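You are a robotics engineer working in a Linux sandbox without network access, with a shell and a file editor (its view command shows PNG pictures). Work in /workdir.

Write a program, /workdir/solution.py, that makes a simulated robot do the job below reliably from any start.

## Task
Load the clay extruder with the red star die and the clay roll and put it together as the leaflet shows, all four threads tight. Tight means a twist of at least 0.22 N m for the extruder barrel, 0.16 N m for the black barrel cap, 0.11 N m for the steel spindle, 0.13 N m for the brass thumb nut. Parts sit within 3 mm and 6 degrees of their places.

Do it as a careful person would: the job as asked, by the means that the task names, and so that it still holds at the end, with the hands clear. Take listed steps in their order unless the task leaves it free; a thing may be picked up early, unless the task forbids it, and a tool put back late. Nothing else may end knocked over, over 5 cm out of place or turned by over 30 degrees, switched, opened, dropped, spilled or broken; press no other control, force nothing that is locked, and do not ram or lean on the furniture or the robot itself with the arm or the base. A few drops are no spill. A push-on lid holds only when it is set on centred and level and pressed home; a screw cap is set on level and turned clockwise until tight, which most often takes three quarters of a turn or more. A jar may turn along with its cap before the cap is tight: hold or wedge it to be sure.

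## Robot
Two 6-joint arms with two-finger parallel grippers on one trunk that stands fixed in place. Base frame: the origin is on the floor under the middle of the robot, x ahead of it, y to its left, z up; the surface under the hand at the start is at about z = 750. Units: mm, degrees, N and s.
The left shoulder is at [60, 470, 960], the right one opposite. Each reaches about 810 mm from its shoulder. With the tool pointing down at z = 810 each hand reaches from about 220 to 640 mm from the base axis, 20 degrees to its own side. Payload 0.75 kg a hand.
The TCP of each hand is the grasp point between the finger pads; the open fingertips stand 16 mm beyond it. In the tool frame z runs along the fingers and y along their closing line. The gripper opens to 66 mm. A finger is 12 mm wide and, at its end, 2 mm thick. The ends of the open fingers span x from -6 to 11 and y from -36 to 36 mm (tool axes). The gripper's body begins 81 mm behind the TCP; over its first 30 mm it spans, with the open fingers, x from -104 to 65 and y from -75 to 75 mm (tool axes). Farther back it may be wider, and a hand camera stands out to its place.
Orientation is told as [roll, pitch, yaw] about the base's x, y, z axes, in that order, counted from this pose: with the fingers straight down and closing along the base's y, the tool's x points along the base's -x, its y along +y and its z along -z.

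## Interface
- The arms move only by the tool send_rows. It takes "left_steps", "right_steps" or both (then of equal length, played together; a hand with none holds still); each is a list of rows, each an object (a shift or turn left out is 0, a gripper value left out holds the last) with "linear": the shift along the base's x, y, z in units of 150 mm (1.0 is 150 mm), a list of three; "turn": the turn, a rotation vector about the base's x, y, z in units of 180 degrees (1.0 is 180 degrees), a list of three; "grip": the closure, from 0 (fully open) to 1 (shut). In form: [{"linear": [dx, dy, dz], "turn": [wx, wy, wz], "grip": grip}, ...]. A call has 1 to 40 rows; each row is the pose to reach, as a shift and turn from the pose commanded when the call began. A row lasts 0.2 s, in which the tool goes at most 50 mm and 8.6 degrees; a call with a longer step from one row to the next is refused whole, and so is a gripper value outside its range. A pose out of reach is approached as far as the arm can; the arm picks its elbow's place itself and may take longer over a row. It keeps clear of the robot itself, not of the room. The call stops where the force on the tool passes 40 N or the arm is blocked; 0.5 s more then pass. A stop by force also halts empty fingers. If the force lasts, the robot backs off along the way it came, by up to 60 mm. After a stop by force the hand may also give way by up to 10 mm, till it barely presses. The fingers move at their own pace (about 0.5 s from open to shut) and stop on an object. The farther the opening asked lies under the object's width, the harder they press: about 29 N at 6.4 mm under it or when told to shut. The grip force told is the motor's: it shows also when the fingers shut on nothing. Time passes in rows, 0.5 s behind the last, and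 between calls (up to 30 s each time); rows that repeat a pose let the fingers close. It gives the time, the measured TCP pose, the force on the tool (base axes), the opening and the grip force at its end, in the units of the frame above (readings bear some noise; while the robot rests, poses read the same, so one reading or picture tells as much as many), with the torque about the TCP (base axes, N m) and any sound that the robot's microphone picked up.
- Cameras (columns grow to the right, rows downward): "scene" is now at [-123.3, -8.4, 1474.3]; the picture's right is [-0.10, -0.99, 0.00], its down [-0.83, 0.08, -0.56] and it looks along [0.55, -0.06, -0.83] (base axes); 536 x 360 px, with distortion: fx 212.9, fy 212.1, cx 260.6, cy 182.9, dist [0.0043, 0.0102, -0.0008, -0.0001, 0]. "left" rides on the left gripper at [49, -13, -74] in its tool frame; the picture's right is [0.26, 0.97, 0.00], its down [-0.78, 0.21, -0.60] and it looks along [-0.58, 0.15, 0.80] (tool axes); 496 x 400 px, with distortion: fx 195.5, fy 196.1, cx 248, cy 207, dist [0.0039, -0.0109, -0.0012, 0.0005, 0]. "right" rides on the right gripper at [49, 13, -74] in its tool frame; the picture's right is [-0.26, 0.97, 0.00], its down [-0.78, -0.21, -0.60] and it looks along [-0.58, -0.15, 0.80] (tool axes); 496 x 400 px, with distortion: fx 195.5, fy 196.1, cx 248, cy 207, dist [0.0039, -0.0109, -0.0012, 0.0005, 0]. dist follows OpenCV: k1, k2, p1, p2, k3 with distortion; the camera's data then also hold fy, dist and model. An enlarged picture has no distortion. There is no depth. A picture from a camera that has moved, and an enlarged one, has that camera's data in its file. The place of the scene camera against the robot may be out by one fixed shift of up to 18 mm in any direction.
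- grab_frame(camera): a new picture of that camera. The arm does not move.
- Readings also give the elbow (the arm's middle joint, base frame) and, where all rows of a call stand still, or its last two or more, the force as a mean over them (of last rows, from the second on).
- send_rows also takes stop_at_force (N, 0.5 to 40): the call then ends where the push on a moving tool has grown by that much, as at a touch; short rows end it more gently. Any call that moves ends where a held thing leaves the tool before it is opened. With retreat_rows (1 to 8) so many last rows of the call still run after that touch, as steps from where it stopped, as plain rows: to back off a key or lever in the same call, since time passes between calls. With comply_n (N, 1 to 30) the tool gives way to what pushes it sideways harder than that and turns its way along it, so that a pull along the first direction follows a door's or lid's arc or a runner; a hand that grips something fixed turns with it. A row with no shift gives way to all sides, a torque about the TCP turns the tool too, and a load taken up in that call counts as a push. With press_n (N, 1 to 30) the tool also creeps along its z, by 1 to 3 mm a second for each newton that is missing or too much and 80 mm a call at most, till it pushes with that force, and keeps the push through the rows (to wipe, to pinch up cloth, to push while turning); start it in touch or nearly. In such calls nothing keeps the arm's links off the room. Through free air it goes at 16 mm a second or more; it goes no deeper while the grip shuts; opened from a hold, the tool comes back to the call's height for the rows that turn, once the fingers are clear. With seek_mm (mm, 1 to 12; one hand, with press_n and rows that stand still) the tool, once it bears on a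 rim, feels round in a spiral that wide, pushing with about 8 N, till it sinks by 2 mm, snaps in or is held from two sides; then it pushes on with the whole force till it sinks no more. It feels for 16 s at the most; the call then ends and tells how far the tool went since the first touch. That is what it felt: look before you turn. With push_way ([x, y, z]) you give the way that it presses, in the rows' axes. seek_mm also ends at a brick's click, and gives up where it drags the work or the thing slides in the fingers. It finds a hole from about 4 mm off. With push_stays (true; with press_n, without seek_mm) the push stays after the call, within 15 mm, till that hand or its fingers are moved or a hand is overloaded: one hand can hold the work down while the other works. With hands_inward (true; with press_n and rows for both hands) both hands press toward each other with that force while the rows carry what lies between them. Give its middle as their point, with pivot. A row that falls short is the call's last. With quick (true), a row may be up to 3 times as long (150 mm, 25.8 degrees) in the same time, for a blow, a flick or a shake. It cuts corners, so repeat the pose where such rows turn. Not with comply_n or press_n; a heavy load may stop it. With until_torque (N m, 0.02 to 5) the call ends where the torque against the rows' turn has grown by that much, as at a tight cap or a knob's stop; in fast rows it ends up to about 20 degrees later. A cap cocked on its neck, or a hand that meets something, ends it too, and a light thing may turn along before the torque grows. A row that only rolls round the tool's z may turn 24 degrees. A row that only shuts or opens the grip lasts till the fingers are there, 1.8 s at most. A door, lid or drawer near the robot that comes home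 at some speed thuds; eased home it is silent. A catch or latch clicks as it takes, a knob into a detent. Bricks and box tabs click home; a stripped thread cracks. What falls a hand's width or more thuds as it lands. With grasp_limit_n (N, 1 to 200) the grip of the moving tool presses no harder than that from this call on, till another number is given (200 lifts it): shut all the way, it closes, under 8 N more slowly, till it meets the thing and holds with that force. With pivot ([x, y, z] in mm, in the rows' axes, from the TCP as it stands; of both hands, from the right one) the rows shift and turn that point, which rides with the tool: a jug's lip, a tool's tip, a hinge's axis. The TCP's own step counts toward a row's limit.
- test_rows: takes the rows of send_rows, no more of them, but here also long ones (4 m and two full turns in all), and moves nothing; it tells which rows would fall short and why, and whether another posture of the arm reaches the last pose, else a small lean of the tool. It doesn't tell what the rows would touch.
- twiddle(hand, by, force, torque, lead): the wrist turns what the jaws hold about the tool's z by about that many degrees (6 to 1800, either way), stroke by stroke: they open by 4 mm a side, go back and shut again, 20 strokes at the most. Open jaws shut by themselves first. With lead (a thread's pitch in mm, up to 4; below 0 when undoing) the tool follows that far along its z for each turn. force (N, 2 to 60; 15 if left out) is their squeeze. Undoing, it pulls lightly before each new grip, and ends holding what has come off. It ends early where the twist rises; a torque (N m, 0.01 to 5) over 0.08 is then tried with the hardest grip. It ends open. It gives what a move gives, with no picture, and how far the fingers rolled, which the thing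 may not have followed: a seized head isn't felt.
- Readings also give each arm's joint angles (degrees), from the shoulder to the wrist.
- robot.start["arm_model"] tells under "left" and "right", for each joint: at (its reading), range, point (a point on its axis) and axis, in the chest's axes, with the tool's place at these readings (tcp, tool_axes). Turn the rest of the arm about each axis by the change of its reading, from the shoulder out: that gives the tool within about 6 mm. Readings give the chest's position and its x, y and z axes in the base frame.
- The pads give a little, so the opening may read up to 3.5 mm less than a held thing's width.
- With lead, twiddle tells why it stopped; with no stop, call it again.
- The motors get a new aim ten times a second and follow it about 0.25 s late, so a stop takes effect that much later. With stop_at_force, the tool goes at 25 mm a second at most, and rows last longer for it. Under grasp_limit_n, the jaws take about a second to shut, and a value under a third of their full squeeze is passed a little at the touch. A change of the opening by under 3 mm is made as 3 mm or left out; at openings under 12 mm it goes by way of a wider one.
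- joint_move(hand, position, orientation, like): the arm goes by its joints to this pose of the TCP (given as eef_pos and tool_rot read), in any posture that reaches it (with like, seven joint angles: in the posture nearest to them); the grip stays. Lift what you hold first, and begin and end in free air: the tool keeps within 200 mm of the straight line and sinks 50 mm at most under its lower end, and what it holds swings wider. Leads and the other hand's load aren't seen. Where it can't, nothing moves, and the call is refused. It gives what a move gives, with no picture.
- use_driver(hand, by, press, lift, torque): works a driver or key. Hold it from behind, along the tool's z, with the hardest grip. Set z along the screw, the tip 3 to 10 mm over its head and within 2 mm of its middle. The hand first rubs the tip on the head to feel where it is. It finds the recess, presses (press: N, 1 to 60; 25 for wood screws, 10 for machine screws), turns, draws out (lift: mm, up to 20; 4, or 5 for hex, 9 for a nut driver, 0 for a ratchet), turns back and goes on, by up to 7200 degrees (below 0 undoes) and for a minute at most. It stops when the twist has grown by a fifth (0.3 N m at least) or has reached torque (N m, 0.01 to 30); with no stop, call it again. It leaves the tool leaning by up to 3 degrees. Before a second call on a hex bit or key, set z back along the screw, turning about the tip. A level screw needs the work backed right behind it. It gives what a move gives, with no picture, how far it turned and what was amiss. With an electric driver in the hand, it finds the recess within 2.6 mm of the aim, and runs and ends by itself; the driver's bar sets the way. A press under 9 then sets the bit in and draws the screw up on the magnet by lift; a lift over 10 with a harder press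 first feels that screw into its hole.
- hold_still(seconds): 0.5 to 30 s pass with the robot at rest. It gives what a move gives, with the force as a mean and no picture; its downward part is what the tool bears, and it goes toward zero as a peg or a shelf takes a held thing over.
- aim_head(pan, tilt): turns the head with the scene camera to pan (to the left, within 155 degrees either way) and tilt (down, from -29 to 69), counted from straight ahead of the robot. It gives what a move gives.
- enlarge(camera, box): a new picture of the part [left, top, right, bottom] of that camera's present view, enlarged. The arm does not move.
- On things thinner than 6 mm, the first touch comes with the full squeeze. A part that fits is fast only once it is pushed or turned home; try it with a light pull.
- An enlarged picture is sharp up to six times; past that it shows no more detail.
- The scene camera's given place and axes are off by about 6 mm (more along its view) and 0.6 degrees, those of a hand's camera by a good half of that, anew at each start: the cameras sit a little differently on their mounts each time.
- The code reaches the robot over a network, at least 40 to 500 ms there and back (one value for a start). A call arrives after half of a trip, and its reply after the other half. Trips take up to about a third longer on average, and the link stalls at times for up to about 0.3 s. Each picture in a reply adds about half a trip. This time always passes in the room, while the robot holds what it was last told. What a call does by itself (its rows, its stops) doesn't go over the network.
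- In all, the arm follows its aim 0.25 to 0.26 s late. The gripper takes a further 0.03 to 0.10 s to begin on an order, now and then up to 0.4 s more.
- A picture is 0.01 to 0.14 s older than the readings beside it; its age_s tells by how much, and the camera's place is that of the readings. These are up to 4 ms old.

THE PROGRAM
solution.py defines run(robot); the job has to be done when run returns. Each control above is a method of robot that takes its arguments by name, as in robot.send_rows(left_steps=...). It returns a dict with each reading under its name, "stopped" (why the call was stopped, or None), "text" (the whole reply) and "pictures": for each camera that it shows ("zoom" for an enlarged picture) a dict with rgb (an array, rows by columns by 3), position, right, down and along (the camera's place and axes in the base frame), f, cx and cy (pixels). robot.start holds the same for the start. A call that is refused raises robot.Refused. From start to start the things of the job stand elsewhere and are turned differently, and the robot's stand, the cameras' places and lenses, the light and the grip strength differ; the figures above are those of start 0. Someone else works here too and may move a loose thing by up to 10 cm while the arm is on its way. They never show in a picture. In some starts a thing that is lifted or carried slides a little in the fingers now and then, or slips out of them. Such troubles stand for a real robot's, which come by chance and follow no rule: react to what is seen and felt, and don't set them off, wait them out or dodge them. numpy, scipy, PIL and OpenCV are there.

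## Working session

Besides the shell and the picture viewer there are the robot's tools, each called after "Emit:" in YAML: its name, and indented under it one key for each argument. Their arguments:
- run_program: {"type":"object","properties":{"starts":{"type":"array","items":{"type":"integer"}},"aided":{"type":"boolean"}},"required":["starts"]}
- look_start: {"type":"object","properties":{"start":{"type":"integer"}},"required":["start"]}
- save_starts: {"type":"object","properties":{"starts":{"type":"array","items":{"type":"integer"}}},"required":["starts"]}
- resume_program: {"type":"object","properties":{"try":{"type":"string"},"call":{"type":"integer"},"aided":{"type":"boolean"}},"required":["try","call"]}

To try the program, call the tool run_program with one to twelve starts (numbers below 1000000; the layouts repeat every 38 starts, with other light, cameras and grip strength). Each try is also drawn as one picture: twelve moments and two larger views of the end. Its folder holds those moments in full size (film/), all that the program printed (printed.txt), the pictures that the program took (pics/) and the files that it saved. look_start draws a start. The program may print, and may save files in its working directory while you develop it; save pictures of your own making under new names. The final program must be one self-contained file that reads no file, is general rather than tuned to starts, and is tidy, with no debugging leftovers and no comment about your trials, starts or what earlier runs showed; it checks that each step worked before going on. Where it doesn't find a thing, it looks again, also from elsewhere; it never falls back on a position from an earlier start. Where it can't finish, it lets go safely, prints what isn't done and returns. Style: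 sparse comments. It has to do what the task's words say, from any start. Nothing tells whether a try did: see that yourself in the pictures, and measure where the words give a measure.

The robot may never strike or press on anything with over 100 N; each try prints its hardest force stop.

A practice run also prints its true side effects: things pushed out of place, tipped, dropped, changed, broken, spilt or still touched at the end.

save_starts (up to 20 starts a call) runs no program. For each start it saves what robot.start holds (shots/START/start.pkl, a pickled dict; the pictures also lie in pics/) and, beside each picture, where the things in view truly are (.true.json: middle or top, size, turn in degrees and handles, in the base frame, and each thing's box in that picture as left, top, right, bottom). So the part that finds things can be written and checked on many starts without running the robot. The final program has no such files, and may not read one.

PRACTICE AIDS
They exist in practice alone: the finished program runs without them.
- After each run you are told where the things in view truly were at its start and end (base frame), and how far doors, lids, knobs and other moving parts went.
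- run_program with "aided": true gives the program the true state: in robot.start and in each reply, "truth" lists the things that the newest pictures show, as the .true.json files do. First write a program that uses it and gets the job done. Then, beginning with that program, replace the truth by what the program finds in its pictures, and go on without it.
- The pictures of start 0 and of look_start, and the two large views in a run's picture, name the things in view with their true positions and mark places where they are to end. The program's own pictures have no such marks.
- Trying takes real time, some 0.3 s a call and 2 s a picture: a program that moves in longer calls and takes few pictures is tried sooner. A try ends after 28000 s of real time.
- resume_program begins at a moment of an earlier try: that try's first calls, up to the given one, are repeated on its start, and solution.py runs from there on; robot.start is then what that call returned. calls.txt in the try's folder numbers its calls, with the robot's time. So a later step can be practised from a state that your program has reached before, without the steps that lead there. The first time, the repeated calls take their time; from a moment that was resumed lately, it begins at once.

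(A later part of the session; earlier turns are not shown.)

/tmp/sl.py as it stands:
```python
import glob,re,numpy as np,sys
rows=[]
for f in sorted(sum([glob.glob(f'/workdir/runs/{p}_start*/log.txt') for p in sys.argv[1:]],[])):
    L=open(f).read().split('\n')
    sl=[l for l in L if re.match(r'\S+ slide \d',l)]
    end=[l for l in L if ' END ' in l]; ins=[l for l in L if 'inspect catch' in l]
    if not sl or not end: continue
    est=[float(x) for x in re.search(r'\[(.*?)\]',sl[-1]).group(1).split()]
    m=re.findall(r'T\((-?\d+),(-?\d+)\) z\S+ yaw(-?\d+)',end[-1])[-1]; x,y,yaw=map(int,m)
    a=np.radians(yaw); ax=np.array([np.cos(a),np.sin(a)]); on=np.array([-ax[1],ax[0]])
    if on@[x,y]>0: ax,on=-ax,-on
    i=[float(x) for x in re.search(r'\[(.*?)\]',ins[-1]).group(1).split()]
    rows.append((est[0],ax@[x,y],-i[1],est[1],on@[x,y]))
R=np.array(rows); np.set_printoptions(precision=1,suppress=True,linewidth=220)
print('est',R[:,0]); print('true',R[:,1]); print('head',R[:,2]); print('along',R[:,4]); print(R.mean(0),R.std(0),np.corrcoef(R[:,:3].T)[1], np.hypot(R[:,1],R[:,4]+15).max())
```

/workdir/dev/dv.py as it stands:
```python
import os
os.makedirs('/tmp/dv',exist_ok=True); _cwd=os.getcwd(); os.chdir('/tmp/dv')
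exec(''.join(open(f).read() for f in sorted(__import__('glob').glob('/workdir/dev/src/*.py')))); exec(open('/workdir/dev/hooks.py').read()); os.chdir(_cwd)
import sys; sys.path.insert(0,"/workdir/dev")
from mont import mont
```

View /workdir/runs/041_start127/film.png

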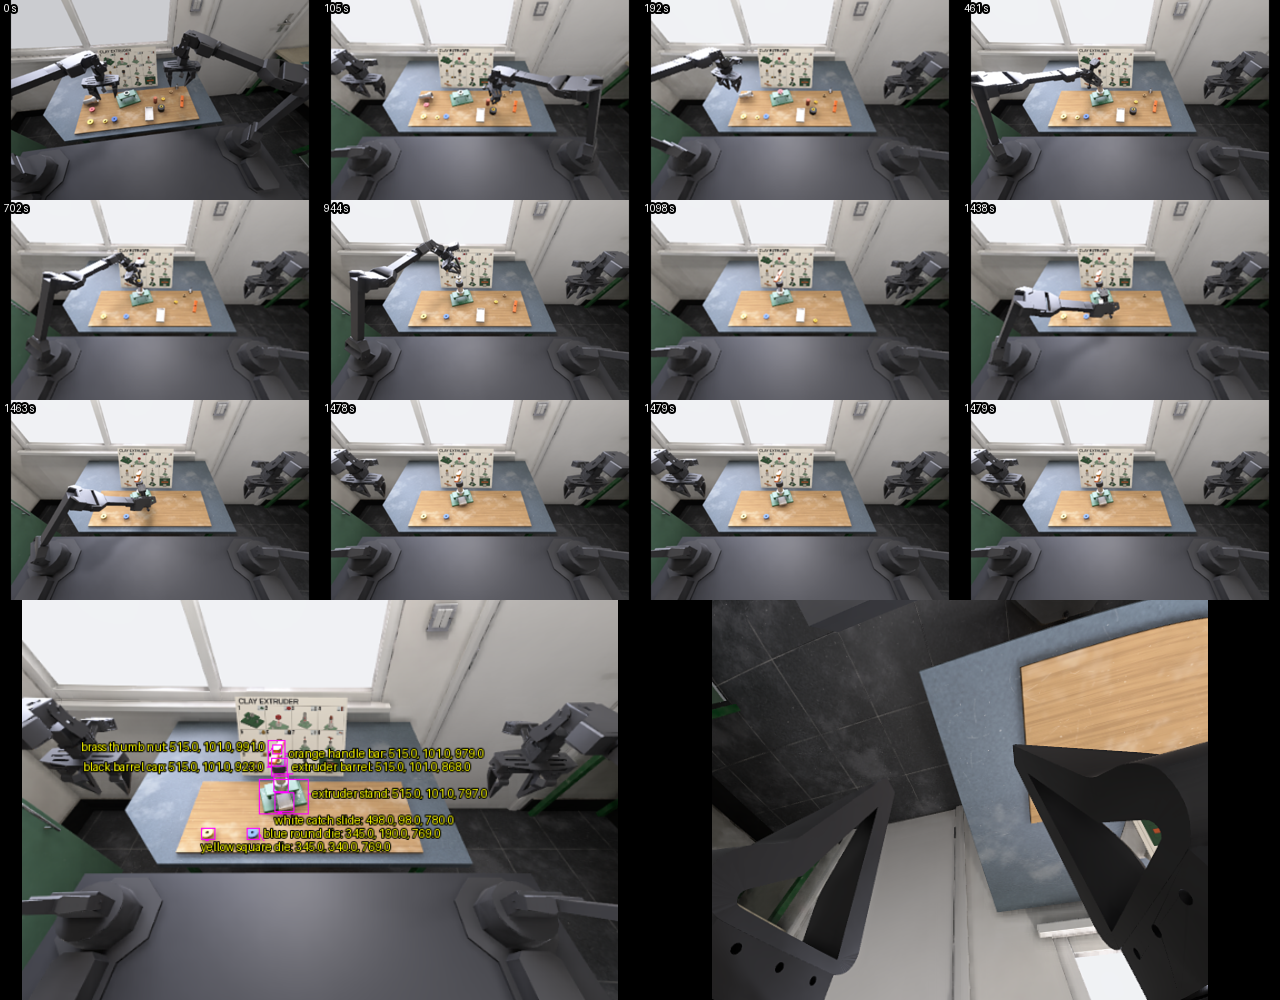

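```bash
cd /workdir/dev; sed -n '54,58p;137,139p;333,423p' ../runs/041_start127/log.txt | cut -c1-220; cat lk.py; ls ../runs/041_start127 | head -150 | tr '\n' ' '
```

```text
survey sta0.81 nut1.25 die1.25 rol1.23 die1.23 pis1.22 cap1.20 bar1.19 sli1.04 spi0.82 bar0.79
141|177 look v9 red star die 1.0 [ 0.  -0.2 -0. ] [-0.1 -0.1 -0.4]
142|177 inspect red star die 0.2 [ 0.12 -0.11 -0.43] 30.0 T(0,0) z66-84 yaw39 tilt0
160|177 seek red star die 0.22
178|194 seek red star die 0.22
survey sta0.84 die1.25 nut1.25 pis1.20 cap1.20 bar1.14 sli1.04 spi1.02 die0.93
403|468 inspect clay roll 0.49 [-0.  0.  0.] 0.0 T(-1,1) z84-140 yaw37 tilt0
421|468 seek clay roll 0.2
919|1128 rest [-0.19  0.7   0.31] 0.22 T(0,0) z231-244 yaw-26 tilt0
923|1136 strokes left -40 4.03 120 [ 52.32  36.71  54.67 -38.75  77.18  76.54] [ 26.99  38.02  52.33  38.86  79.38 -77.68]
928|1143 look v98 thumb nut 1.0 [-0. -0. -0.] [-1.3  0.6 -0.1]
931|1147    settle [ 2.26  1.3  -3.93] [-0.21  0.    1.35 -0.37 -1.27  0.74] [-0.22 -0.04  0.56 -0.01 -0.6   0.31] [-0.    0.    0.   -0.   -0.01  0.  ]
932|1148    settle [ 0.64  0.19 -2.38] [-0.47  0.    0.    1.46 -0.34 -0.78] [-0.35 -0.02  0.09  1.62 -0.16 -0.54] [ 0.    0.    0.24 -0.11 -0.2   0.13]
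933|1150    settle [ 1.72  0.5  -0.22] [ 0.    0.    0.   -0.56 -0.16 -0.04] [ 0.03 -0.03  0.34 -0.26 -0.59  0.04] [-0.04  0.    0.24 -0.16 -0.26  0.06]
934|1155 stroke 1972.59 25.7 0.22 0.0 [ 1.13  0.09 -1.5 ] 
935|1164 stroke 1852.59 26.0 0.23 0.0 [0.92 0.29 1.32] 
936|1173 stroke 1732.59 26.0 0.17 0.0 [1.23 0.49 1.08] 
937|1182 stroke 1612.59 25.7 0.19 -0.03 [ 0.84  0.36 -0.23] 
938|1190 stroke 1492.59 26.0 0.22 0.01 [1.05 1.46 0.34] 
939|1199 stroke 1372.59 26.0 0.21 -0.01 [0.76 0.56 1.27] 
940|1208 stroke 1252.59 25.7 0.25 0.04 [ 0.87  0.35 -0.7 ] 
941|1217 stroke 1132.59 26.0 0.18 -0.04 [1.06 1.26 0.15] 
942|1226 stroke 1012.59 25.7 0.19 -0.02 [ 1.18  0.95 -0.29] 
943|1235 stroke 892.59 25.7 0.24 0.03 [ 0.89  0.24 -0.08] 
944|1244 stroke 772.59 26.0 0.2 -0.01 [0.78 0.35 0.65] 
945|1252 stroke 652.59 25.7 0.2 -0.01 [ 1.38  1.64 -0.12] 
946|1262 stroke 532.59 25.7 0.22 0.01 [0.98 0.95 0.23] 
947|1271 stroke 412.59 26.0 0.21 0.0 [ 1.3   1.54 -0.62] 
948|1280 stroke 292.59 25.7 0.2 -0.01 [ 1.11  1.31 -0.22] 
949|1288 stroke 172.59 25.7 0.25 0.04 [1.29 0.74 0.03] 
950|1297 stroke 52.59 26.0 0.18 -0.03 [1.3  0.94 0.36] 
   # 951 send_rows stopped: stopped in row 23 (left hand): the force on the tool passed its limit at 40 N (the readings are from after the stop); the commanded pose is now the measured one
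951|1303 TROUBLE the left arm: stopped in row 23 (left hand): the force on the tool passed its limit at 40 N (the readings are from after the stop); the commanded pose is now the measured one screw/follow/check Trouble
survey sta0.60 die1.25 die1.23 sli1.01
963|1310 fallen? thumb nut 0.18
963|1310 strokes left -28 4.17 90 [ 47.21  33.62  55.51 -22.51  73.75  54.45] [ 31.85  34.49  53.99  23.06  75.36 -56.7 ]
967|1321 look v100 thumb nut 0.95 [ 0. -0. -0.] [-0.2 -0.7 -0. ]
970|1326    settle [ 2.    0.4  -3.86] [-0.18  0.    1.28 -0.13 -1.49  0.57] [-0.17  0.11  1.26 -0.02 -1.44  0.48] [-0.01  0.    0.08 -0.09 -0.04  0.02]
972|1329 stroke 20.0 25.7 0.35 0.14 [ 0.03  0.05 -0.69] T(1,1) z225-238 yaw-16 tilt0
974|1331 stroke 10.0 25.7 0.34 0.13 [-0.22  0.22 -0.71] T(0,1) z225-238 yaw-24 tilt0
976|1333 stroke 0.0 25.7 0.26 0.05 [ 0.37 -0.19 -0.57] T(1,1) z225-238 yaw-26 tilt0
978|1334 stroke -10.0 25.7 0.36 0.15 [ 0.09  0.07 -0.42] T(0,1) z225-238 yaw-26 tilt0
980|1336 stroke -20.0 26.0 0.36 0.15 [-0.49  1.13  0.05] T(0,1) z225-238 yaw-26 tilt0
982|1338 stroke -30.0 26.0 0.19 -0.02 [ 0.21  0.23 -0.07] T(0,0) z225-238 yaw-26 tilt0
984|1343 stroke -40.0 25.7 0.33 0.12 [-0.41 -0.02 -0.21] T(0,1) z225-238 yaw-26 tilt0
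986|1344 stroke -50.0 25.7 0.34 0.13 [ 0.17  0.06 -0.09] T(0,0) z225-238 yaw-27 tilt0
988|1346 stroke -60.0 26.0 0.33 0.12 [ 0.13 -0.25  0.12] T(0,0) z225-238 yaw-27 tilt0
990|1348 stroke -70.0 26.0 0.32 0.11 [-0.1   0.08  0.09] T(0,0) z225-238 yaw-27 tilt0
992|1350 stroke -80.0 25.7 0.29 0.08 [0.01 0.45 0.07] T(1,-1) z225-238 yaw-27 tilt0
994|1351 stroke -90.0 25.7 0.23 0.02 [0.37 0.16 0.12] T(1,1) z225-238 yaw-27 tilt0
996|1353 stroke -100.0 26.0 0.43 0.22 [0.1  0.77 0.39] T(1,0) z225-238 yaw-27 tilt0
survey sta0.79 die1.25 die1.21 sli1.02
1010|1361 look v102 thumb nut 0.84 [ 0.  -0.1 -0. ] [-2.8 -0.7  1.8]
1011|1361 inspect thumb nut 0.84 [ 1.47 -2.46  1.85] -0.0 T(0,0) z225-238 yaw-27 tilt0
1011|1361 SAVED nut
1012|1361 look v103 stand 0.83 [ 0.  0. -0.] [-0.   0.1  0.2]
1012|1361 absent catch slide 0.3153253
survey sta0.85 die1.25 die1.21 sli1.02
1020|1361 plan catch slide 12.65 4.57 right 0 [-0.  0. 20.] [323.  -0. 780.]
1024|1375 look v105 catch slide 0.83 [-0.  -0.1 -0.1] [1.1 0.5 0.2]
1024|1375 look v105 catch slide 0.58 wide [ 0.7 -0.1 -0. ]
1026|1378    settle [-0.86  0.01 -1.71] [ 0.11  0.    1.37 -0.08 -2.05 -0.  ] [-0.03  0.14  1.32 -0.12 -1.97 -0.06] [-0.03  0.    0.1  -0.02 -0.06 -0.  ]
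1027|1379    settle [-0.74  1.33 -0.22] [ 0.    0.    0.    0.43 -0.15 -0.25] [ 0.02 -0.01  0.03  0.13 -0.41  0.07] [ 0.01  0.    0.11 -0.01 -0.09 -0.  ]
1029|1381    settle [ 0.07  1.58 -0.86] [ 0.11  0.    0.28 -0.06 -0.84  0.04] [ 0.05 -0.08  0.2   0.03 -0.57 -0.05] [ 0.01  0.    0.11  0.08 -0.01 -0.1 ]
1030|1383 shut 53.0 22.7
1031|1385 lift 2.21
1034|1387 look v106 catch slide 0.87 [-0.3  0.6  0.1] [ 0.9 -0.5 -0.2]
1037|1391 look v107 catch slide 1.0 [ 0.6 -0.4 -0.1] [0.7 1.2 0.5]
survey sta0.84 die1.25 die1.21 sli1.13
1051|1401 plan catch slide 6.92 4.57 left -40 [-51.84   0.    22.91] None
1055|1409 look v109 stand 0.68 [ 0.   0.2 -0.3] [ 0.   2.  -0.3]
1055|1409 stop 1.1381636
1060|1417 look v110 catch slide 0.79 [1.3 1.4 0.4] [ 1.4 -0.5 -0.9]
1060|1417 look v110 catch slide 0.81 wide [2.1 0.6 0. ]
1062|1421    settle [ 1.15 -1.39 -1.04] [ 0.18  0.    0.4   0.48 -1.3  -0.15] [ 0.28  0.07  0.25  0.09 -1.41  0.11] [-0.    0.    0.01 -0.02 -0.01  0.01]
1064|1423    settle [ 1.81 -0.39 -1.01] [ 0.11  0.    0.   -0.36 -0.76  0.37] [ 0.03  0.13 -0.18 -0.33 -0.73  0.25] [-0.03  0.    0.06  0.1   0.02 -0.07]
1065|1424    settle [-0.96  0.08 -0.19] [0.   0.   0.   0.03 0.3  0.06] [-0.   -0.02  0.04  0.02 -0.01 -0.02] [-0.01  0.    0.06  0.09  0.01 -0.03]
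1066|1425 shut 53.3 22.2
1067|1428 lift 1.55
1070|1430 look v111 catch slide 0.74 [-0.8  0.4 -0.7] [ 0.9  0.3 -0.2]
1072|1431 look v112 catch slide 0.88 wide [1.  1.1 0.2]
1072|1431 placing 2.03 [ 66.68  42.38  84.63 -46.21  58.58 110.46]
1077|1439 look v113 catch slide 0.76 [-1.3  2.5 -0.9] [-1.4 -0.5 -1.7]
1079|1441 look v114 catch slide 0.83 wide [ 4.4  0.1 -2.6]
1079|1441 short 0.0
1082|1445    settle [ 2.23 -1.59  0.01] [ 0.    0.    0.   -0.65 -0.3   0.07] [ 0.01  0.05 -0.08 -0.05 -0.13 -0.06] [-0.    0.    0.03  0.04  0.05 -0.02]
1083|1446    settle [ 1.96 -0.62  0.06] [ 0.    0.    0.   -0.58 -0.09  0.11] [-0.01 -0.05  0.07 -0.47 -0.21  0.05] [-0.    0.    0.03 -0.14  0.   -0.02]
1085|1449    settle [ 0.8  -1.08 -0.28] [ 0.    0.    0.   -0.22 -0.21 -0.16] [-0.02  0.13 -0.21  0.05 -0.28 -0.32] [-0.    0.    0.03 -0.17  0.04  0.  ]
1085|1449 over [-0.22 -0.77  7.82] [-0.42  0.03 -0.32]
1086|1450 down 0 [0.38 0.75 0.41] [ 0.34  0.1  -0.05] [-6.4 10.6  4.3]
1090|1456 slide 4 4.66 [  0.23 -22.25  12.93] [-7.3 10.7  7.3] T(-20,-5) z12-29 yaw107 tilt1
1092|1458 slide 8 5.55 [  1.56 -21.36  12.94] [-8.7 10.7  6. ] T(-19,-6) z12-29 yaw107 tilt1
1094|1461 slide 12 6.25 [  1.75 -20.65  12.94] [-10.3   9.6   6.2] T(-19,-6) z12-29 yaw106 tilt1
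1096|1462 rest [-3.05  0.7   0.87] 0.1 T(-17,-3) z12-29 yaw107 tilt0
survey sta0.80 die1.25 die1.21
1111|1473 look v116 stand 0.81 [0.  0.  0.2] [ 0.2 -0.3  0.2]
1112|1473 inspect catch slide 0.9989592 [-2.  1. -0.] 0.0 T(-17,-3) z12-28 yaw106 tilt0
1112|1473 SAVED slide
1121|1473 END unseen T(0,0) z62-155 yaw166 tilt0 T(-1,1) z84-140 yaw37 tilt0 T(0,0) z140-164 yaw170 tilt0 T(0,0) z143-183 yaw-169 tilt0 T(0,0) z165-236 yaw-106 tilt0 T(0,0) z213-225 yaw-11 tilt0 T(0,0) z225-238 yaw-26 ti
exec(open('/workdir/dev/dv.py').read()); exec(open('/workdir/dev/dev.py').read())
import glob,collections,re
note=lambda *a:None
def dumps(pat='035_*',kind=None):
    for f in sorted(glob.glob(f'/workdir/runs/{pat}/v*.pkl')):
        if kind is None or glob.glob(f[:-4]+'_'+kind+'.jpg'): yield f
def short(f): p=f.split('/'); return p[-2].replace('_start','s')[3:]+'v'+p[-1][1:4]
def path(n,run='035'): s,v=n[1:].split('v'); return f'/workdir/runs/{run}_start{s}/v{int(v):03d}.pkl'
class D:
    def __init__(s,f):
        s.f=f; s.name=short(f); s.view,s.screens,s.kind,s.by,s.across,s.axes,s.finds,s.places=load(f); s.look=Look(s.view,s.screens,s.across,s.axes)
        s.support,s.T=max([f[4:] for f in s.finds],key=first) if s.finds else (0,None)
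def show(items,cols=5,scale=0.6,out='/tmp/m1.png'):
    """items: (view,[(shape,T)],screens,label)"""
    ims=[]
    for v,it,sc,label in items:
        im=overlay(v,it,screens=sc)[...,::-1].copy()
        im=cv2.resize(im,(int(496*scale),int(496*scale*items[0][0].size[1]/items[0][0].size[0])),interpolation=cv2.INTER_AREA)
        cv2.putText(im,label,(3,13),0,0.42,(0,0,0),3); cv2.putText(im,label,(3,13),0,0.42,(255,255,255),1); ims.append(im)
    while len(ims)%cols: ims.append(0*ims[0])
    cv2.imwrite(out,np.vstack([np.hstack(ims[i:i+cols]) for i in range(0,len(ims),cols)]))
bar.pkl barrel.pkl calls.txt cap.pkl die.pkl film film.png log.txt nut.pkl pics piston.pkl printed.txt roll.pkl s000.pkl s002.pkl s008.pkl s010.pkl s011.pkl s012.pkl s013.pkl s014.pkl s016.pkl s024.pkl s027.pkl s033.pkl s035.pkl s036.pkl s037.pkl s038.pkl s039.pkl s041.pkl s048.pkl s051.pkl s058.pkl s061.pkl s070.pkl s073.pkl s078.pkl s085.pkl s088.pkl s092.pkl s099.pkl s101.pkl s104.pkl s108.pkl s115.pkl slide.pkl solution.py spindle.pkl start.pkl v000_survey.jpg v001.pkl v001_die.jpg v002_survey.jpg v003.pkl v003_die.jpg v004.pkl v004_die.jpg v005.pkl v005_stand.jpg v006.pkl v006_die.jpg v007.pkl v007_die.jpg v008_survey.jpg v009.pkl v009_die.jpg v010_survey.jpg v011_survey.jpg v012_survey.jpg v013_survey.jpg v014_survey.jpg v015.pkl v015_barrel.jpg v016_survey.jpg v017.pkl v017_barrel.jpg v018.pkl v018_barrel.jpg v019.pkl v019_barrel.jpg v020.pkl v020_die.jpg v021.pkl v021_barrel.jpg v022.pkl v022_barrel.jpg v023.pkl v023_barrel.jpg v024_survey.jpg v025.pkl v025_barrel.jpg v026.pkl v026_barrel.jpg v027_survey.jpg v028.pkl v028_roll.jpg v029.pkl v029_roll.jpg v030.pkl v030_barrel.jpg v031.pkl v031_roll.jpg v032.pkl v032_roll.jpg v033_survey.jpg v034.pkl v034_barrel.jpg v035_survey.jpg v036_survey.jpg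 v037_survey.jpg v038_survey.jpg v039_survey.jpg v040.pkl v040_barrel.jpg v041_survey.jpg v042.pkl v042_piston.jpg v043.pkl v043_piston.jpg v044.pkl v044_barrel.jpg v045.pkl v045_piston.jpg v046.pkl v046_piston.jpg v047.pkl v047_piston.jpg v048_survey.jpg v049.pkl v049_barrel.jpg v050.pkl v050_cap.jpg v051_survey.jpg v052.pkl v052_cap.jpg v053.pkl v053_cap.jpg v054.pkl v054_barrel.jpg v055.pkl v055_cap.jpg v056.pkl v056_cap.jpg v057.pkl v057_cap.jpg v058_survey.jpg v059.pkl v059_cap.jpg v060.pkl 
```

```bash
cd /workdir/dev; python3 /tmp/sl.py 036 037; python3 /tmp/sl.py 039 040; for d in ../runs/041_start*; do echo == $d; grep -E " slide [0-9]| inspect catch| END " $d/log.txt | sed 's/END.*\(T([-0-9,]*) z12.*\)/END \1/' | cut -c1-200; grep " rest " $d/log.txt | tail -1; done
```

```text
est [ 3.4  0.7 -0.6 -1.4  1.4 -1.4  0.9  0.7  0.3  1.4  1.6 -1.1 -1.6 -1.7 -0.4  1.2 -2.4  1.1  2.   1.9  1.  -1.3]
true [ 0.5  1.3 -1.9 -2.   0.5 -1.   1.   0.7  1.   1.   2.  -2.3 -1.5 -2.  -1.5  1.3 -1.   0.9  2.3  1.   0.7 -2. ]
head [-0.  0. -0.  0. -0. -0.  0. -0. -0. -0.  0. -0.  0. -0. -2.  0. -0.  1. -0.  0.  0.  0.]
along [-15.  -14.5 -14.  -15.  -15.  -15.  -15.  -15.  -17.1 -14.  -14.  -15.  -15.1 -15.  -14.8 -15.  -15.  -14.8 -15.  -15.  -15.  -15. ]
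[  0.3  -0.   -0.  -13.7 -14.9] [1.5 1.4 0.5 1.6 0.6] [0.8 1.  0.3] 2.3084963295959686
est [ 1.2  1.5 -1.6  0.5  0.3  0.9 -0.3 -1.6 -1.6  1.3 -1.6 -1.6  1.2 -1.7  2.2  2.2]
true [ 1.   2.  -1.7  1.   1.3  1.  -0.9 -1.2 -1.8  2.3 -1.8 -1.8  1.2 -0.7  1.4  1.2]
head [ 1.  0. -0. -0.  1.  0. -0. -1. -0.  1. -0. -0.  1. -1. -0.  1.]
along [-15.  -14.  -15.  -14.  -15.  -15.  -15.1 -14.1 -14.  -15.  -14.  -14.  -14.  -14.5 -16.1 -14. ]
[  0.1   0.2   0.2 -13.6 -14.6] [1.4 1.4 0.6 2.9 0.6] [0.9 1.  0.6] 2.2617872503533483
== ../runs/041_start121
736|1238 absent catch slide 0.039714843
744|1238 plan catch slide 41.41 33.14 left 0 [-0.  0. 20.] [318.88   5.19 780.  ]
748|1255 look v84 catch slide 0.87 [-0.   0.1  2. ] [ 4.4  2.6 -0.6]
757|1267 look v85 catch slide 0.84 [-0.2  2.4 -0.5] [-0.7  0.7 -0.5]
761|1272 look v86 catch slide 0.83 [-0.1  0.1 -0. ] [ 0.3 -0.4 -0.2]
775|1284 plan catch slide 35.8 33.14 right -52 [-53.46   0.    21.74] None
784|1303 look v89 catch slide 0.75 [-0.   2.2 -0.3] [ 1.3  1.8 -0.4]
784|1303 look v89 catch slide 0.7 wide [ 1.3 -0.7  0.8]
796|1319 look v90 catch slide 0.74 [-1.3  0.  -0.2] [0.4 1.2 0.2]
798|1321 look v91 catch slide 0.74 wide [0.6 3.  0.5]
807|1332 look v92 catch slide 0.8 [-0.3 -0.8 -0.5] [ 1.6 -0.5 -0.1]
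824|1357 slide 4 -0.98 [ -0.02 -23.12  13.17] [ -4.9 -12.9   5.2] T(21,-5) z12-29 yaw-103 tilt0
826|1360 slide 8 3.34 [ -1.55 -18.8   12.89] [ -5.5 -12.1   3.3] T(17,-6) z12-28 yaw-104 tilt0
828|1362 slide 12 5.63 [ -1.27 -16.56  12.59] [ 4.9  7.8 -6.1] T(15,-5) z12-28 yaw-104 tilt0
830|1365 slide 16 6.41 [ -0.76 -15.82  12.6 ] [ 9.8 14.  -7.4] T(14,-4) z12-28 yaw-104 tilt0
848|1378 inspect catch slide 0.9390399 [1. 0. 0.] -1.5 T(15,-3) z12-28 yaw-104 tilt0
857|1378 END T(15,-3) z12-28 yaw-104 tilt0
832|1367 rest [0.78 0.7  0.88] 0.36 T(15,-3) z12-28 yaw-104 tilt0
== ../runs/041_start127
1012|1361 absent catch slide 0.3153253
1020|1361 plan catch slide 12.65 4.57 right 0 [-0.  0. 20.] [323.  -0. 780.]
1024|1375 look v105 catch slide 0.83 [-0.  -0.1 -0.1] [1.1 0.5 0.2]
1024|1375 look v105 catch slide 0.58 wide [ 0.7 -0.1 -0. ]
1034|1387 look v106 catch slide 0.87 [-0.3  0.6  0.1] [ 0.9 -0.5 -0.2]
1037|1391 look v107 catch slide 1.0 [ 0.6 -0.4 -0.1] [0.7 1.2 0.5]
1051|1401 plan catch slide 6.92 4.57 left -40 [-51.84   0.    22.91] None
1060|1417 look v110 catch slide 0.79 [1.3 1.4 0.4] [ 1.4 -0.5 -0.9]
1060|1417 look v110 catch slide 0.81 wide [2.1 0.6 0. ]
1070|1430 look v111 catch slide 0.74 [-0.8  0.4 -0.7] [ 0.9  0.3 -0.2]
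1072|1431 look v112 catch slide 0.88 wide [1.  1.1 0.2]
1077|1439 look v113 catch slide 0.76 [-1.3  2.5 -0.9] [-1.4 -0.5 -1.7]
1079|1441 look v114 catch slide 0.83 wide [ 4.4  0.1 -2.6]
1090|1456 slide 4 4.66 [  0.23 -22.25  12.93] [-7.3 10.7  7.3] T(-20,-5) z12-29 yaw107 tilt1
1092|1458 slide 8 5.55 [  1.56 -21.36  12.94] [-8.7 10.7  6. ] T(-19,-6) z12-29 yaw107 tilt1
1094|1461 slide 12 6.25 [  1.75 -20.65  12.94] [-10.3   9.6   6.2] T(-19,-6) z12-29 yaw106 tilt1
1112|1473 inspect catch slide 0.9989592 [-2.  1. -0.] 0.0 T(-17,-3) z12-28 yaw106 tilt0
1121|1473 END T(-17,-3) z12-28 yaw106 tilt0
1096|1462 rest [-3.05  0.7   0.87] 0.1 T(-17,-3) z12-29 yaw107 tilt0
== ../runs/041_start132
742|1152 absent catch slide 0.0
750|1152 plan catch slide 8.96 6.43 right -52 [-53.46   0.    21.74] None
759|1170 look v85 catch slide 0.91 [-0.1 -0.2 -0.1] [ 0.2  1.5 -0. ]
768|1181 look v86 catch slide 0.86 [ 0.  -0.4 -0.1] [0.2 1.1 0.2]
775|1188 look v87 catch slide 0.91 [ 0.1 10.6  0.2] [ -4.    0.7 -11.6]
789|1206 slide 4 4.09 [ -2.27 -22.7   12.33] [ 5.8 12.  -7.9] T(-22,2) z12-29 yaw-92 tilt1
791|1209 slide 8 7.12 [ -0.51 -19.67  12.78] [ 6.1 12.6 -7.6] T(-19,0) z12-29 yaw-92 tilt1
793|1212 slide 12 9.96 [ -0.75 -16.78  12.52] [ -6.8 -10.6   4.7] T(-17,0) z12-29 yaw-92 tilt1
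795|1214 slide 16 11.43 [ -0.32 -15.43  12.05] [-11.  -14.1   7.5] T(-15,0) z12-29 yaw-92 tilt1
797|1216 slide 20 11.63 [ -1.69 -15.27  11.6 ] [-15.4 -17.7   8.5] T(-15,1) z12-28 yaw-92 tilt0
815|1227 inspect catch slide 0.9993804 [ 0.  0. -0.] 0.0 T(-15,0) z12-28 yaw-92 tilt0
824|1227 END T(-15,0) z12-28 yaw-92 tilt0
799|1218 rest [-0.43  1.12 -0.37] 0.25 T(-15,0) z12-28 yaw-92 tilt0
== ../runs/041_start87
804|1179 absent catch slide 0.009390354
812|1179 plan catch slide 6.54 4.22 right -40 [-51.84   0.    22.91] None
821|1199 look v97 catch slide 0.93 [ 0.1 -0.1  2.4] [0.7 0.8 0.1]
832|1212 look v98 catch slide 0.81 [ 0.5 -0.   0.1] [0.1 1.5 0.8]
837|1220 look v99 catch slide 0.82 [ 0.1 -0.  -0.1] [ 0.2  0.1 -0.1]
849|1236 slide 4 0.64 [ -0.66 -26.41  11.65] [ 4.6  7.2 -3.1] T(-5,28) z12-28 yaw11 tilt0
851|1238 slide 8 3.93 [ -0.14 -23.12  11.56] [ 8.6 10.4 -4.8] T(-5,25) z12-29 yaw10 tilt0
853|1241 slide 12 8.32 [ -0.21 -18.73  11.56] [ 7.7 10.4 -4. ] T(-4,21) z12-29 yaw10 tilt0
855|1243 slide 16 12.88 [  0.47 -14.16  11.76] [ 8.3 10.6 -4.7] T(-4,16) z12-29 yaw10 tilt0
857|1246 slide 20 15.13 [ -0.11 -12.    11.45] [ 6.6  9.9 -3.7] T(-3,14) z12-28 yaw10 tilt0
859|1248 slide 24 15.51 [ -0.12 -11.71  11.34] [ 6.6 12.5 -5. ] T(-3,14) z12-28 yaw11 tilt0
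877|1260 inspect catch slide 0.9549815 [0. 0. 0.] 0.0 T(-3,14) z12-28 yaw11 tilt0
886|1260 END T(-3,14) z12-28 yaw11 tilt0
861|1250 rest [ 3.17  0.04 -0.86] 0.55 T(-3,14) z12-28 yaw11 tilt0
```

```bash
cd /workdir/dev; python3 mont.py 3 0.8 ../runs/041_start127/v009_die.jpg ../runs/041_start127/v034_barrel.jpg ../runs/041_start127/v049_barrel.jpg; cat src/10_robot.py
```

```text
# ---------------------------------------------------------------- robot

class Link:
    """Passes calls to the robot and keeps the newest readings."""

    def __init__(self, robot):
        self.robot = robot
        self.state = dict(robot.start)

    def call(self, name, **arguments):
        try:
            reply = getattr(self.robot, name)(**arguments)
        except self.robot.Refused as refusal:
            raise Trouble(f"{name} was refused: {refusal}") from refusal
        self.state.update(reply)
        return reply

    def shoot(self, camera, box=None):
        if box is None:
            return self.call("grab_frame", camera=camera)["pictures"][camera]
        return self.call("enlarge", camera=camera, box=[int(v) for v in box])["pictures"]["zoom"]


class View:
    """A picture with its lens and its place."""

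    def __init__(self, shot):
        self.rgb = np.ascontiguousarray(shot["rgb"][..., :3])
        self.size = np.array(self.rgb.shape[1::-1])
        self.focal = np.array([shot["f"], shot.get("fy", shot["f"])], float)
        self.centre = np.array([shot["cx"], shot["cy"]], float)
        self.dist = shot.get("dist")
        u, _, v = np.linalg.svd(np.stack([shot["right"], shot["down"], shot["along"]], 1))
        self.told = pose(shot["position"])
        self.told[:3, :3] = u @ v
        self.pose = self.told

    @property
    def eye(self):
        return self.pose[:3, 3]

    def project(self, points):
        d = (np.asarray(points, float) - self.eye) @ self.pose[:3, :3]
        xy = d[..., :2] / np.maximum(d[..., 2:], 1e-3)
        if self.dist is not None:
            k1, k2, p1, p2, k3 = self.dist
            x, y = np.moveaxis(np.clip(xy, -3, 3), -1, 0)
            r = x * x + y * y
            gain = r * (k1 + r * (k2 + r * k3))
            bent = np.stack([x * gain + 2 * p1 * x * y + p2 * (r + 2 * x * x),
                             y * gain + 2 * p2 * x * y + p1 * (r + 2 * y * y)], -1)
            xy = xy + bent * (r < 4)[..., None]
        return xy * self.focal + self.centre

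    def ray(self, uv):
        """The way that a pixel looks, leaving distortion aside."""
        return self.pose[:3, :3] @ np.r_[(uv - self.centre) / self.focal, 1]

    def margin(self, uv):
        return np.minimum(uv, self.size - 1 - uv).min(-1)

    def sample(self, uv, image=None):
        grid = np.clip(uv, -9, 9999).astype(np.float32)
        image = self.rgb if image is None else image
        return cv2.remap(image, grid[..., 0], grid[..., 1], cv2.INTER_LINEAR, borderMode=cv2.BORDER_REPLICATE)


class Camera:
    """Wide and enlarged pictures of one camera."""

    def __init__(self, link, name):
        self.link, self.name = link, name
        self.lens = View(link.robot.start["pictures"][name])

    def wide(self):
        self.lens = View(self.link.shoot(self.name))
        self.lens.pose = self.camera_now()
        return copy.copy(self.lens)

    def close_up(self, points, most=6.0):
        """An enlarged picture that takes in these points, or None if they are out of view."""
        self.lens.pose = self.camera_now()
        uv, size = self.lens.project(points), self.lens.size
        low, high = np.clip(uv.min(0), 0, size), np.clip(uv.max(0), 0, size)
        if (high - low).min() < 2:
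            return None
        half = size / 2 * np.clip(((high - low) / size).max(), 1 / most, 0.8)
        middle = np.clip((low + high) / 2, half, size - half)
        view = View(self.link.shoot(self.name, np.r_[middle - half, middle + half]))
        view.pose = self.camera_now()
        return view


class Head(Camera):
    def __init__(self, link):
        super().__init__(link, "scene")
        self.correction = np.eye(4)

    def camera_now(self):
        return self.correction @ self.lens.told


class Arm(Camera):
    """One arm with its camera. Poses and joint angles are true ones: the readings plus fitted errors."""

    LEAST_STEP = np.array([0.04, 0.06, 0.08, 0.03, 0.03, 0.1])
    FRICTION = np.array([0.25, 0.27, 0.17, 0.08, 0.08, 0.15])
    ERROR_SPREAD = np.array([2, 1, 1, 4, 4, 4, 0.4, 0.4, 0.4, 4, 4, 4, 12, 12, 5, 0.8])
    OPEN = 66.0

    def __init__(self, link, name):
        super().__init__(link, name)
        self.side = 1 if name == "left" else -1
        self.mount = inv(self.told_pose()) @ self.lens.told
        self.errors = np.zeros(16)
        self.sightings = []
        self.slack, self.bias = np.zeros(6), np.zeros(6)
        self.aim = self.told_pose()
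        self.held = None
        self.home = inverse(self.side, shift(300, 470 * self.side, 1040) @ TOOL_DOWN)[0]
        self.trail = [self.home]

    def reading(self, what):
        return np.array(self.link.state[f"{self.name}_{what}"], float)

    def told_pose(self):
        T = pose(self.reading("eef_pos"))
        T[:3, :3] = Rotation.from_euler("xyz", self.reading("tool_rot"), degrees=True).as_matrix()
        return T @ TOOL_DOWN

    def told_joints(self):
        near = np.delete(self.reading("joint angles"), 2)
        q = nearest_posture(self.side, self.told_pose(), near)
        return near if np.isnan(q).any() else q

    @property
    def joints(self):
        return self.told_joints() + self.errors[:6]

    @property
    def tool(self):
        return self.tool_at(self.joints)

    @property
    def width(self):
        return float(self.reading("gripper_width"))

    @property
    def parked(self):
        return np.abs(self.joints - self.home).max() < 8

    @property
    def carried(self):
        """The pose of what the hand holds."""
        return self.tool @ inv(self.held.tool)

    def load(self):
        """Points of what the hand holds, in the tool frame."""
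        if self.held is None:
            return None
        shape = self.held.kind.shape
        return carry(inv(self.held.tool), np.r_[shape.corners, shape.edges[::4, :3]])

    def base(self, errors=None):
        errors = self.errors if errors is None else errors
        return nudged(np.eye(4), errors[12:15], (0, 0, errors[15]), about=shoulder(self.side))

    def tool_at(self, q):
        return self.base() @ forward(self.side, q)

    def postures(self, T):
        return inverse(self.side, inv(self.base()) @ T)

    def posture_near(self, T, near):
        return nearest_posture(self.side, inv(self.base()) @ T, near)

    def camera_at(self, told_joints, errors):
        tool = self.base(errors) @ forward(self.side, told_joints + errors[:6])
        return tool @ nudged(self.mount, errors[9:12], errors[6:9])

    def camera_now(self):
        return self.camera_at(self.told_joints(), self.errors)

    def learn(self, seen, weight):
        """Fits joint offsets, camera mount and base shift to the places where the camera found itself."""
        self.sightings.append((self.told_joints(), seen, weight))
        joints, places, weights = (np.array(column) for column in zip(*self.sightings))

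        def misfit(errors):
            T = self.camera_at(joints, errors)
            turn = Rotation.from_matrix(places[:, :3, :3] @ T[:, :3, :3].transpose(0, 2, 1))
            gap = np.c_[turn.as_rotvec(degrees=True), places[:, :3, 3] - T[:, :3, 3]]
            return np.r_[np.einsum("nij,nj->ni", weights, gap).ravel(), errors / self.ERROR_SPREAD]

        self.errors = least_squares(misfit, self.errors, loss="soft_l1", f_scale=2.0).x

    def command(self, told, slack):
        """The joint commands under which the arm rests there, each joint led by its friction."""
        sag = droop(self.side, told)
        return told - sag + (self.FRICTION + 0.37 * np.abs(sag)) * slack + self.bias

    def strain(self):
        """How far each joint's command lies beyond the one that would just hold it where it is."""
        told = self.told_joints()
        return np.nan_to_num(nearest_posture(self.side, self.aim, told) - self.command(told, self.slack))

    def follow(self, path, **options):
        """Plays joint waypoints; a plain number among them is an opening for the fingers."""
        at, slack, last = self.told_joints(), np.zeros(6), self.aim
        rows = []
        for q in path:
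            if np.isscalar(q):
                rows += [(last, {"grip": float(np.clip(1 - q / self.OPEN, 0, 1))})] * 2
                continue
            q = q - self.errors[:6]
            moves = np.abs(q - at) > self.LEAST_STEP
            slack, at = np.where(moves, np.sign(q - at), slack), np.where(moves, q, at)
            T = forward(self.side, self.command(at, slack))
            gap, turn = T[:3, 3] - last[:3, 3], turn_between(last, T)
            count = int(max(norm(gap) / 45, norm(turn) / 8.4)) + 1
            rows += [(nudged(last, gap * k / count, turn * k / count), {}) for k in range(1, count + 1)]
            last, self.slack = T, slack
        for batch in np.array_split(np.arange(len(rows)), (len(rows) + 39) // 40):
            origin, self.aim = self.aim, rows[batch[-1]][0]
            steps = [{"linear": list((T - origin)[:3, 3] / 150), "turn": list(turn_between(origin, T) / 180), **grip}
                     for T, grip in (rows[k] for k in batch)]
            self.check(self.link.call("send_rows", **{f"{self.name}_steps": steps}, **options))

    def check(self, reply):
        if reply["stopped"]:
            self.aim, self.slack = forward(self.side, self.command(self.told_joints(), 0)), np.zeros(6)
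            raise Trouble(f"the {self.name} arm: {reply['stopped']}")

    def relax(self):
        """Stops pushing on whatever the hand touches."""
        self.follow([self.joints] * 2)

    def line_path(self, T, q, step, about=None):
        """Joint waypoints that carry a point of the tool straight to where pose T puts it."""
        here = self.tool_at(q)
        about = np.zeros(3) if about is None else about
        start = carry(here, about)
        gap, turn = carry(T, about) - start, turn_between(here, T)
        count = int(np.ceil(max(norm(gap) / step, norm(turn) / 5, 1)))
        path = []
        for part in np.arange(1, count + 1) / count:
            q = self.posture_near(nudged(here, gap * part, turn * part, start), q)
            if np.isnan(q).any():
                raise Trouble(f"the {self.name} arm cannot reach that far")
            path.append(q)
        return path

    def line(self, T, step=20.0):
        self.follow(self.line_path(T, self.joints, step))

    def trace(self, poses):
        """Goes through poses close to the present one, a row for each."""
        self.follow([self.line_path(T, self.joints, 99)[-1] for T in poses])

    def settle(self, T, within, tip=(0, 0, 0), upright=0.2):
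        """Brings a point of the tool to its place by as few joints as will do; the height counts less."""
        scale = np.diag([1, 1, upright])
        for _ in range(5):
            q = self.joints

            def gap(joints):
                now = self.tool_at(joints)
                return np.r_[scale @ (carry(T, tip) - carry(now, tip)), 0.7 * turn_between(now, T)]

            left = gap(q)
            if norm(left) < within:
                break
            J = np.array([left - gap(q + 0.1 * d) for d in np.eye(6)]).T / 0.1
            for free in ([3, 4, 5], [0, 3, 4, 5], [0, 2, 3, 4, 5], [0, 1, 2, 3, 4, 5]):
                A = J[:, free]
                step = np.zeros(6)
                step[free] = np.linalg.solve(A.T @ A + 0.01 * np.eye(len(free)), A.T @ left)
                if norm(left - J @ step) < 0.7 * within:
                    break
            count = int(np.ceil(max(norm(left[:3]) / 15, norm(left[3:]) / 3)))
            path = [q + step * k / count for k in range(1, count + 1)]
            self.follow(path + path[-1:])
            note("   settle", left[:3], step, self.joints - q, self.bias)
            self.bias = np.clip(self.bias + 0.3 * self.strain() * np.abs(self.slack), -0.8, 0.8)
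        return norm(scale @ (carry(T, tip) - carry(self.tool, tip)))

    def swing(self, q, halvings=4):
        """Goes to a posture by the joints, in pieces if need be."""
        start, told = self.told_joints(), q - self.errors[:6]
        where = forward(self.side, np.linspace(start, told, 13))[:, :3, 3]
        bulge = norm(where - np.linspace(where[0], where[-1], 13)).max()
        if not halvings or (bulge < 170 and where[:, 2].min() > where[[0, -1], 2].min() - 35):
            slack = np.where(np.abs(told - start) > 0.5, np.sign(told - start), 0)
            self.bias *= 0.7
            T = forward(self.side, self.command(told, slack)) @ TOOL_DOWN
            try:
                reply = self.link.call(
                    "joint_move", hand=self.name, position=list(T[:3, 3]), like=list(np.insert(told, 2, 0.0)),
                    orientation=list(Rotation.from_matrix(T[:3, :3]).as_euler("xyz", degrees=True)))
            except Trouble:
                if not halvings:
                    raise
            else:
                self.slack, self.aim = slack, T @ TOOL_DOWN
                return self.check(reply)
        between = (self.joints + q) / 2
        between[4] = np.copysign(max(abs(between[4]), 8), between[4])
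        self.swing(between, halvings - 1)
        self.swing(q, halvings - 1)

    def grip(self, width, **options):
        self.follow([width], **options)

    def rest(self, seconds=0.5):
        self.check(self.link.call("hold_still", seconds=seconds))
```

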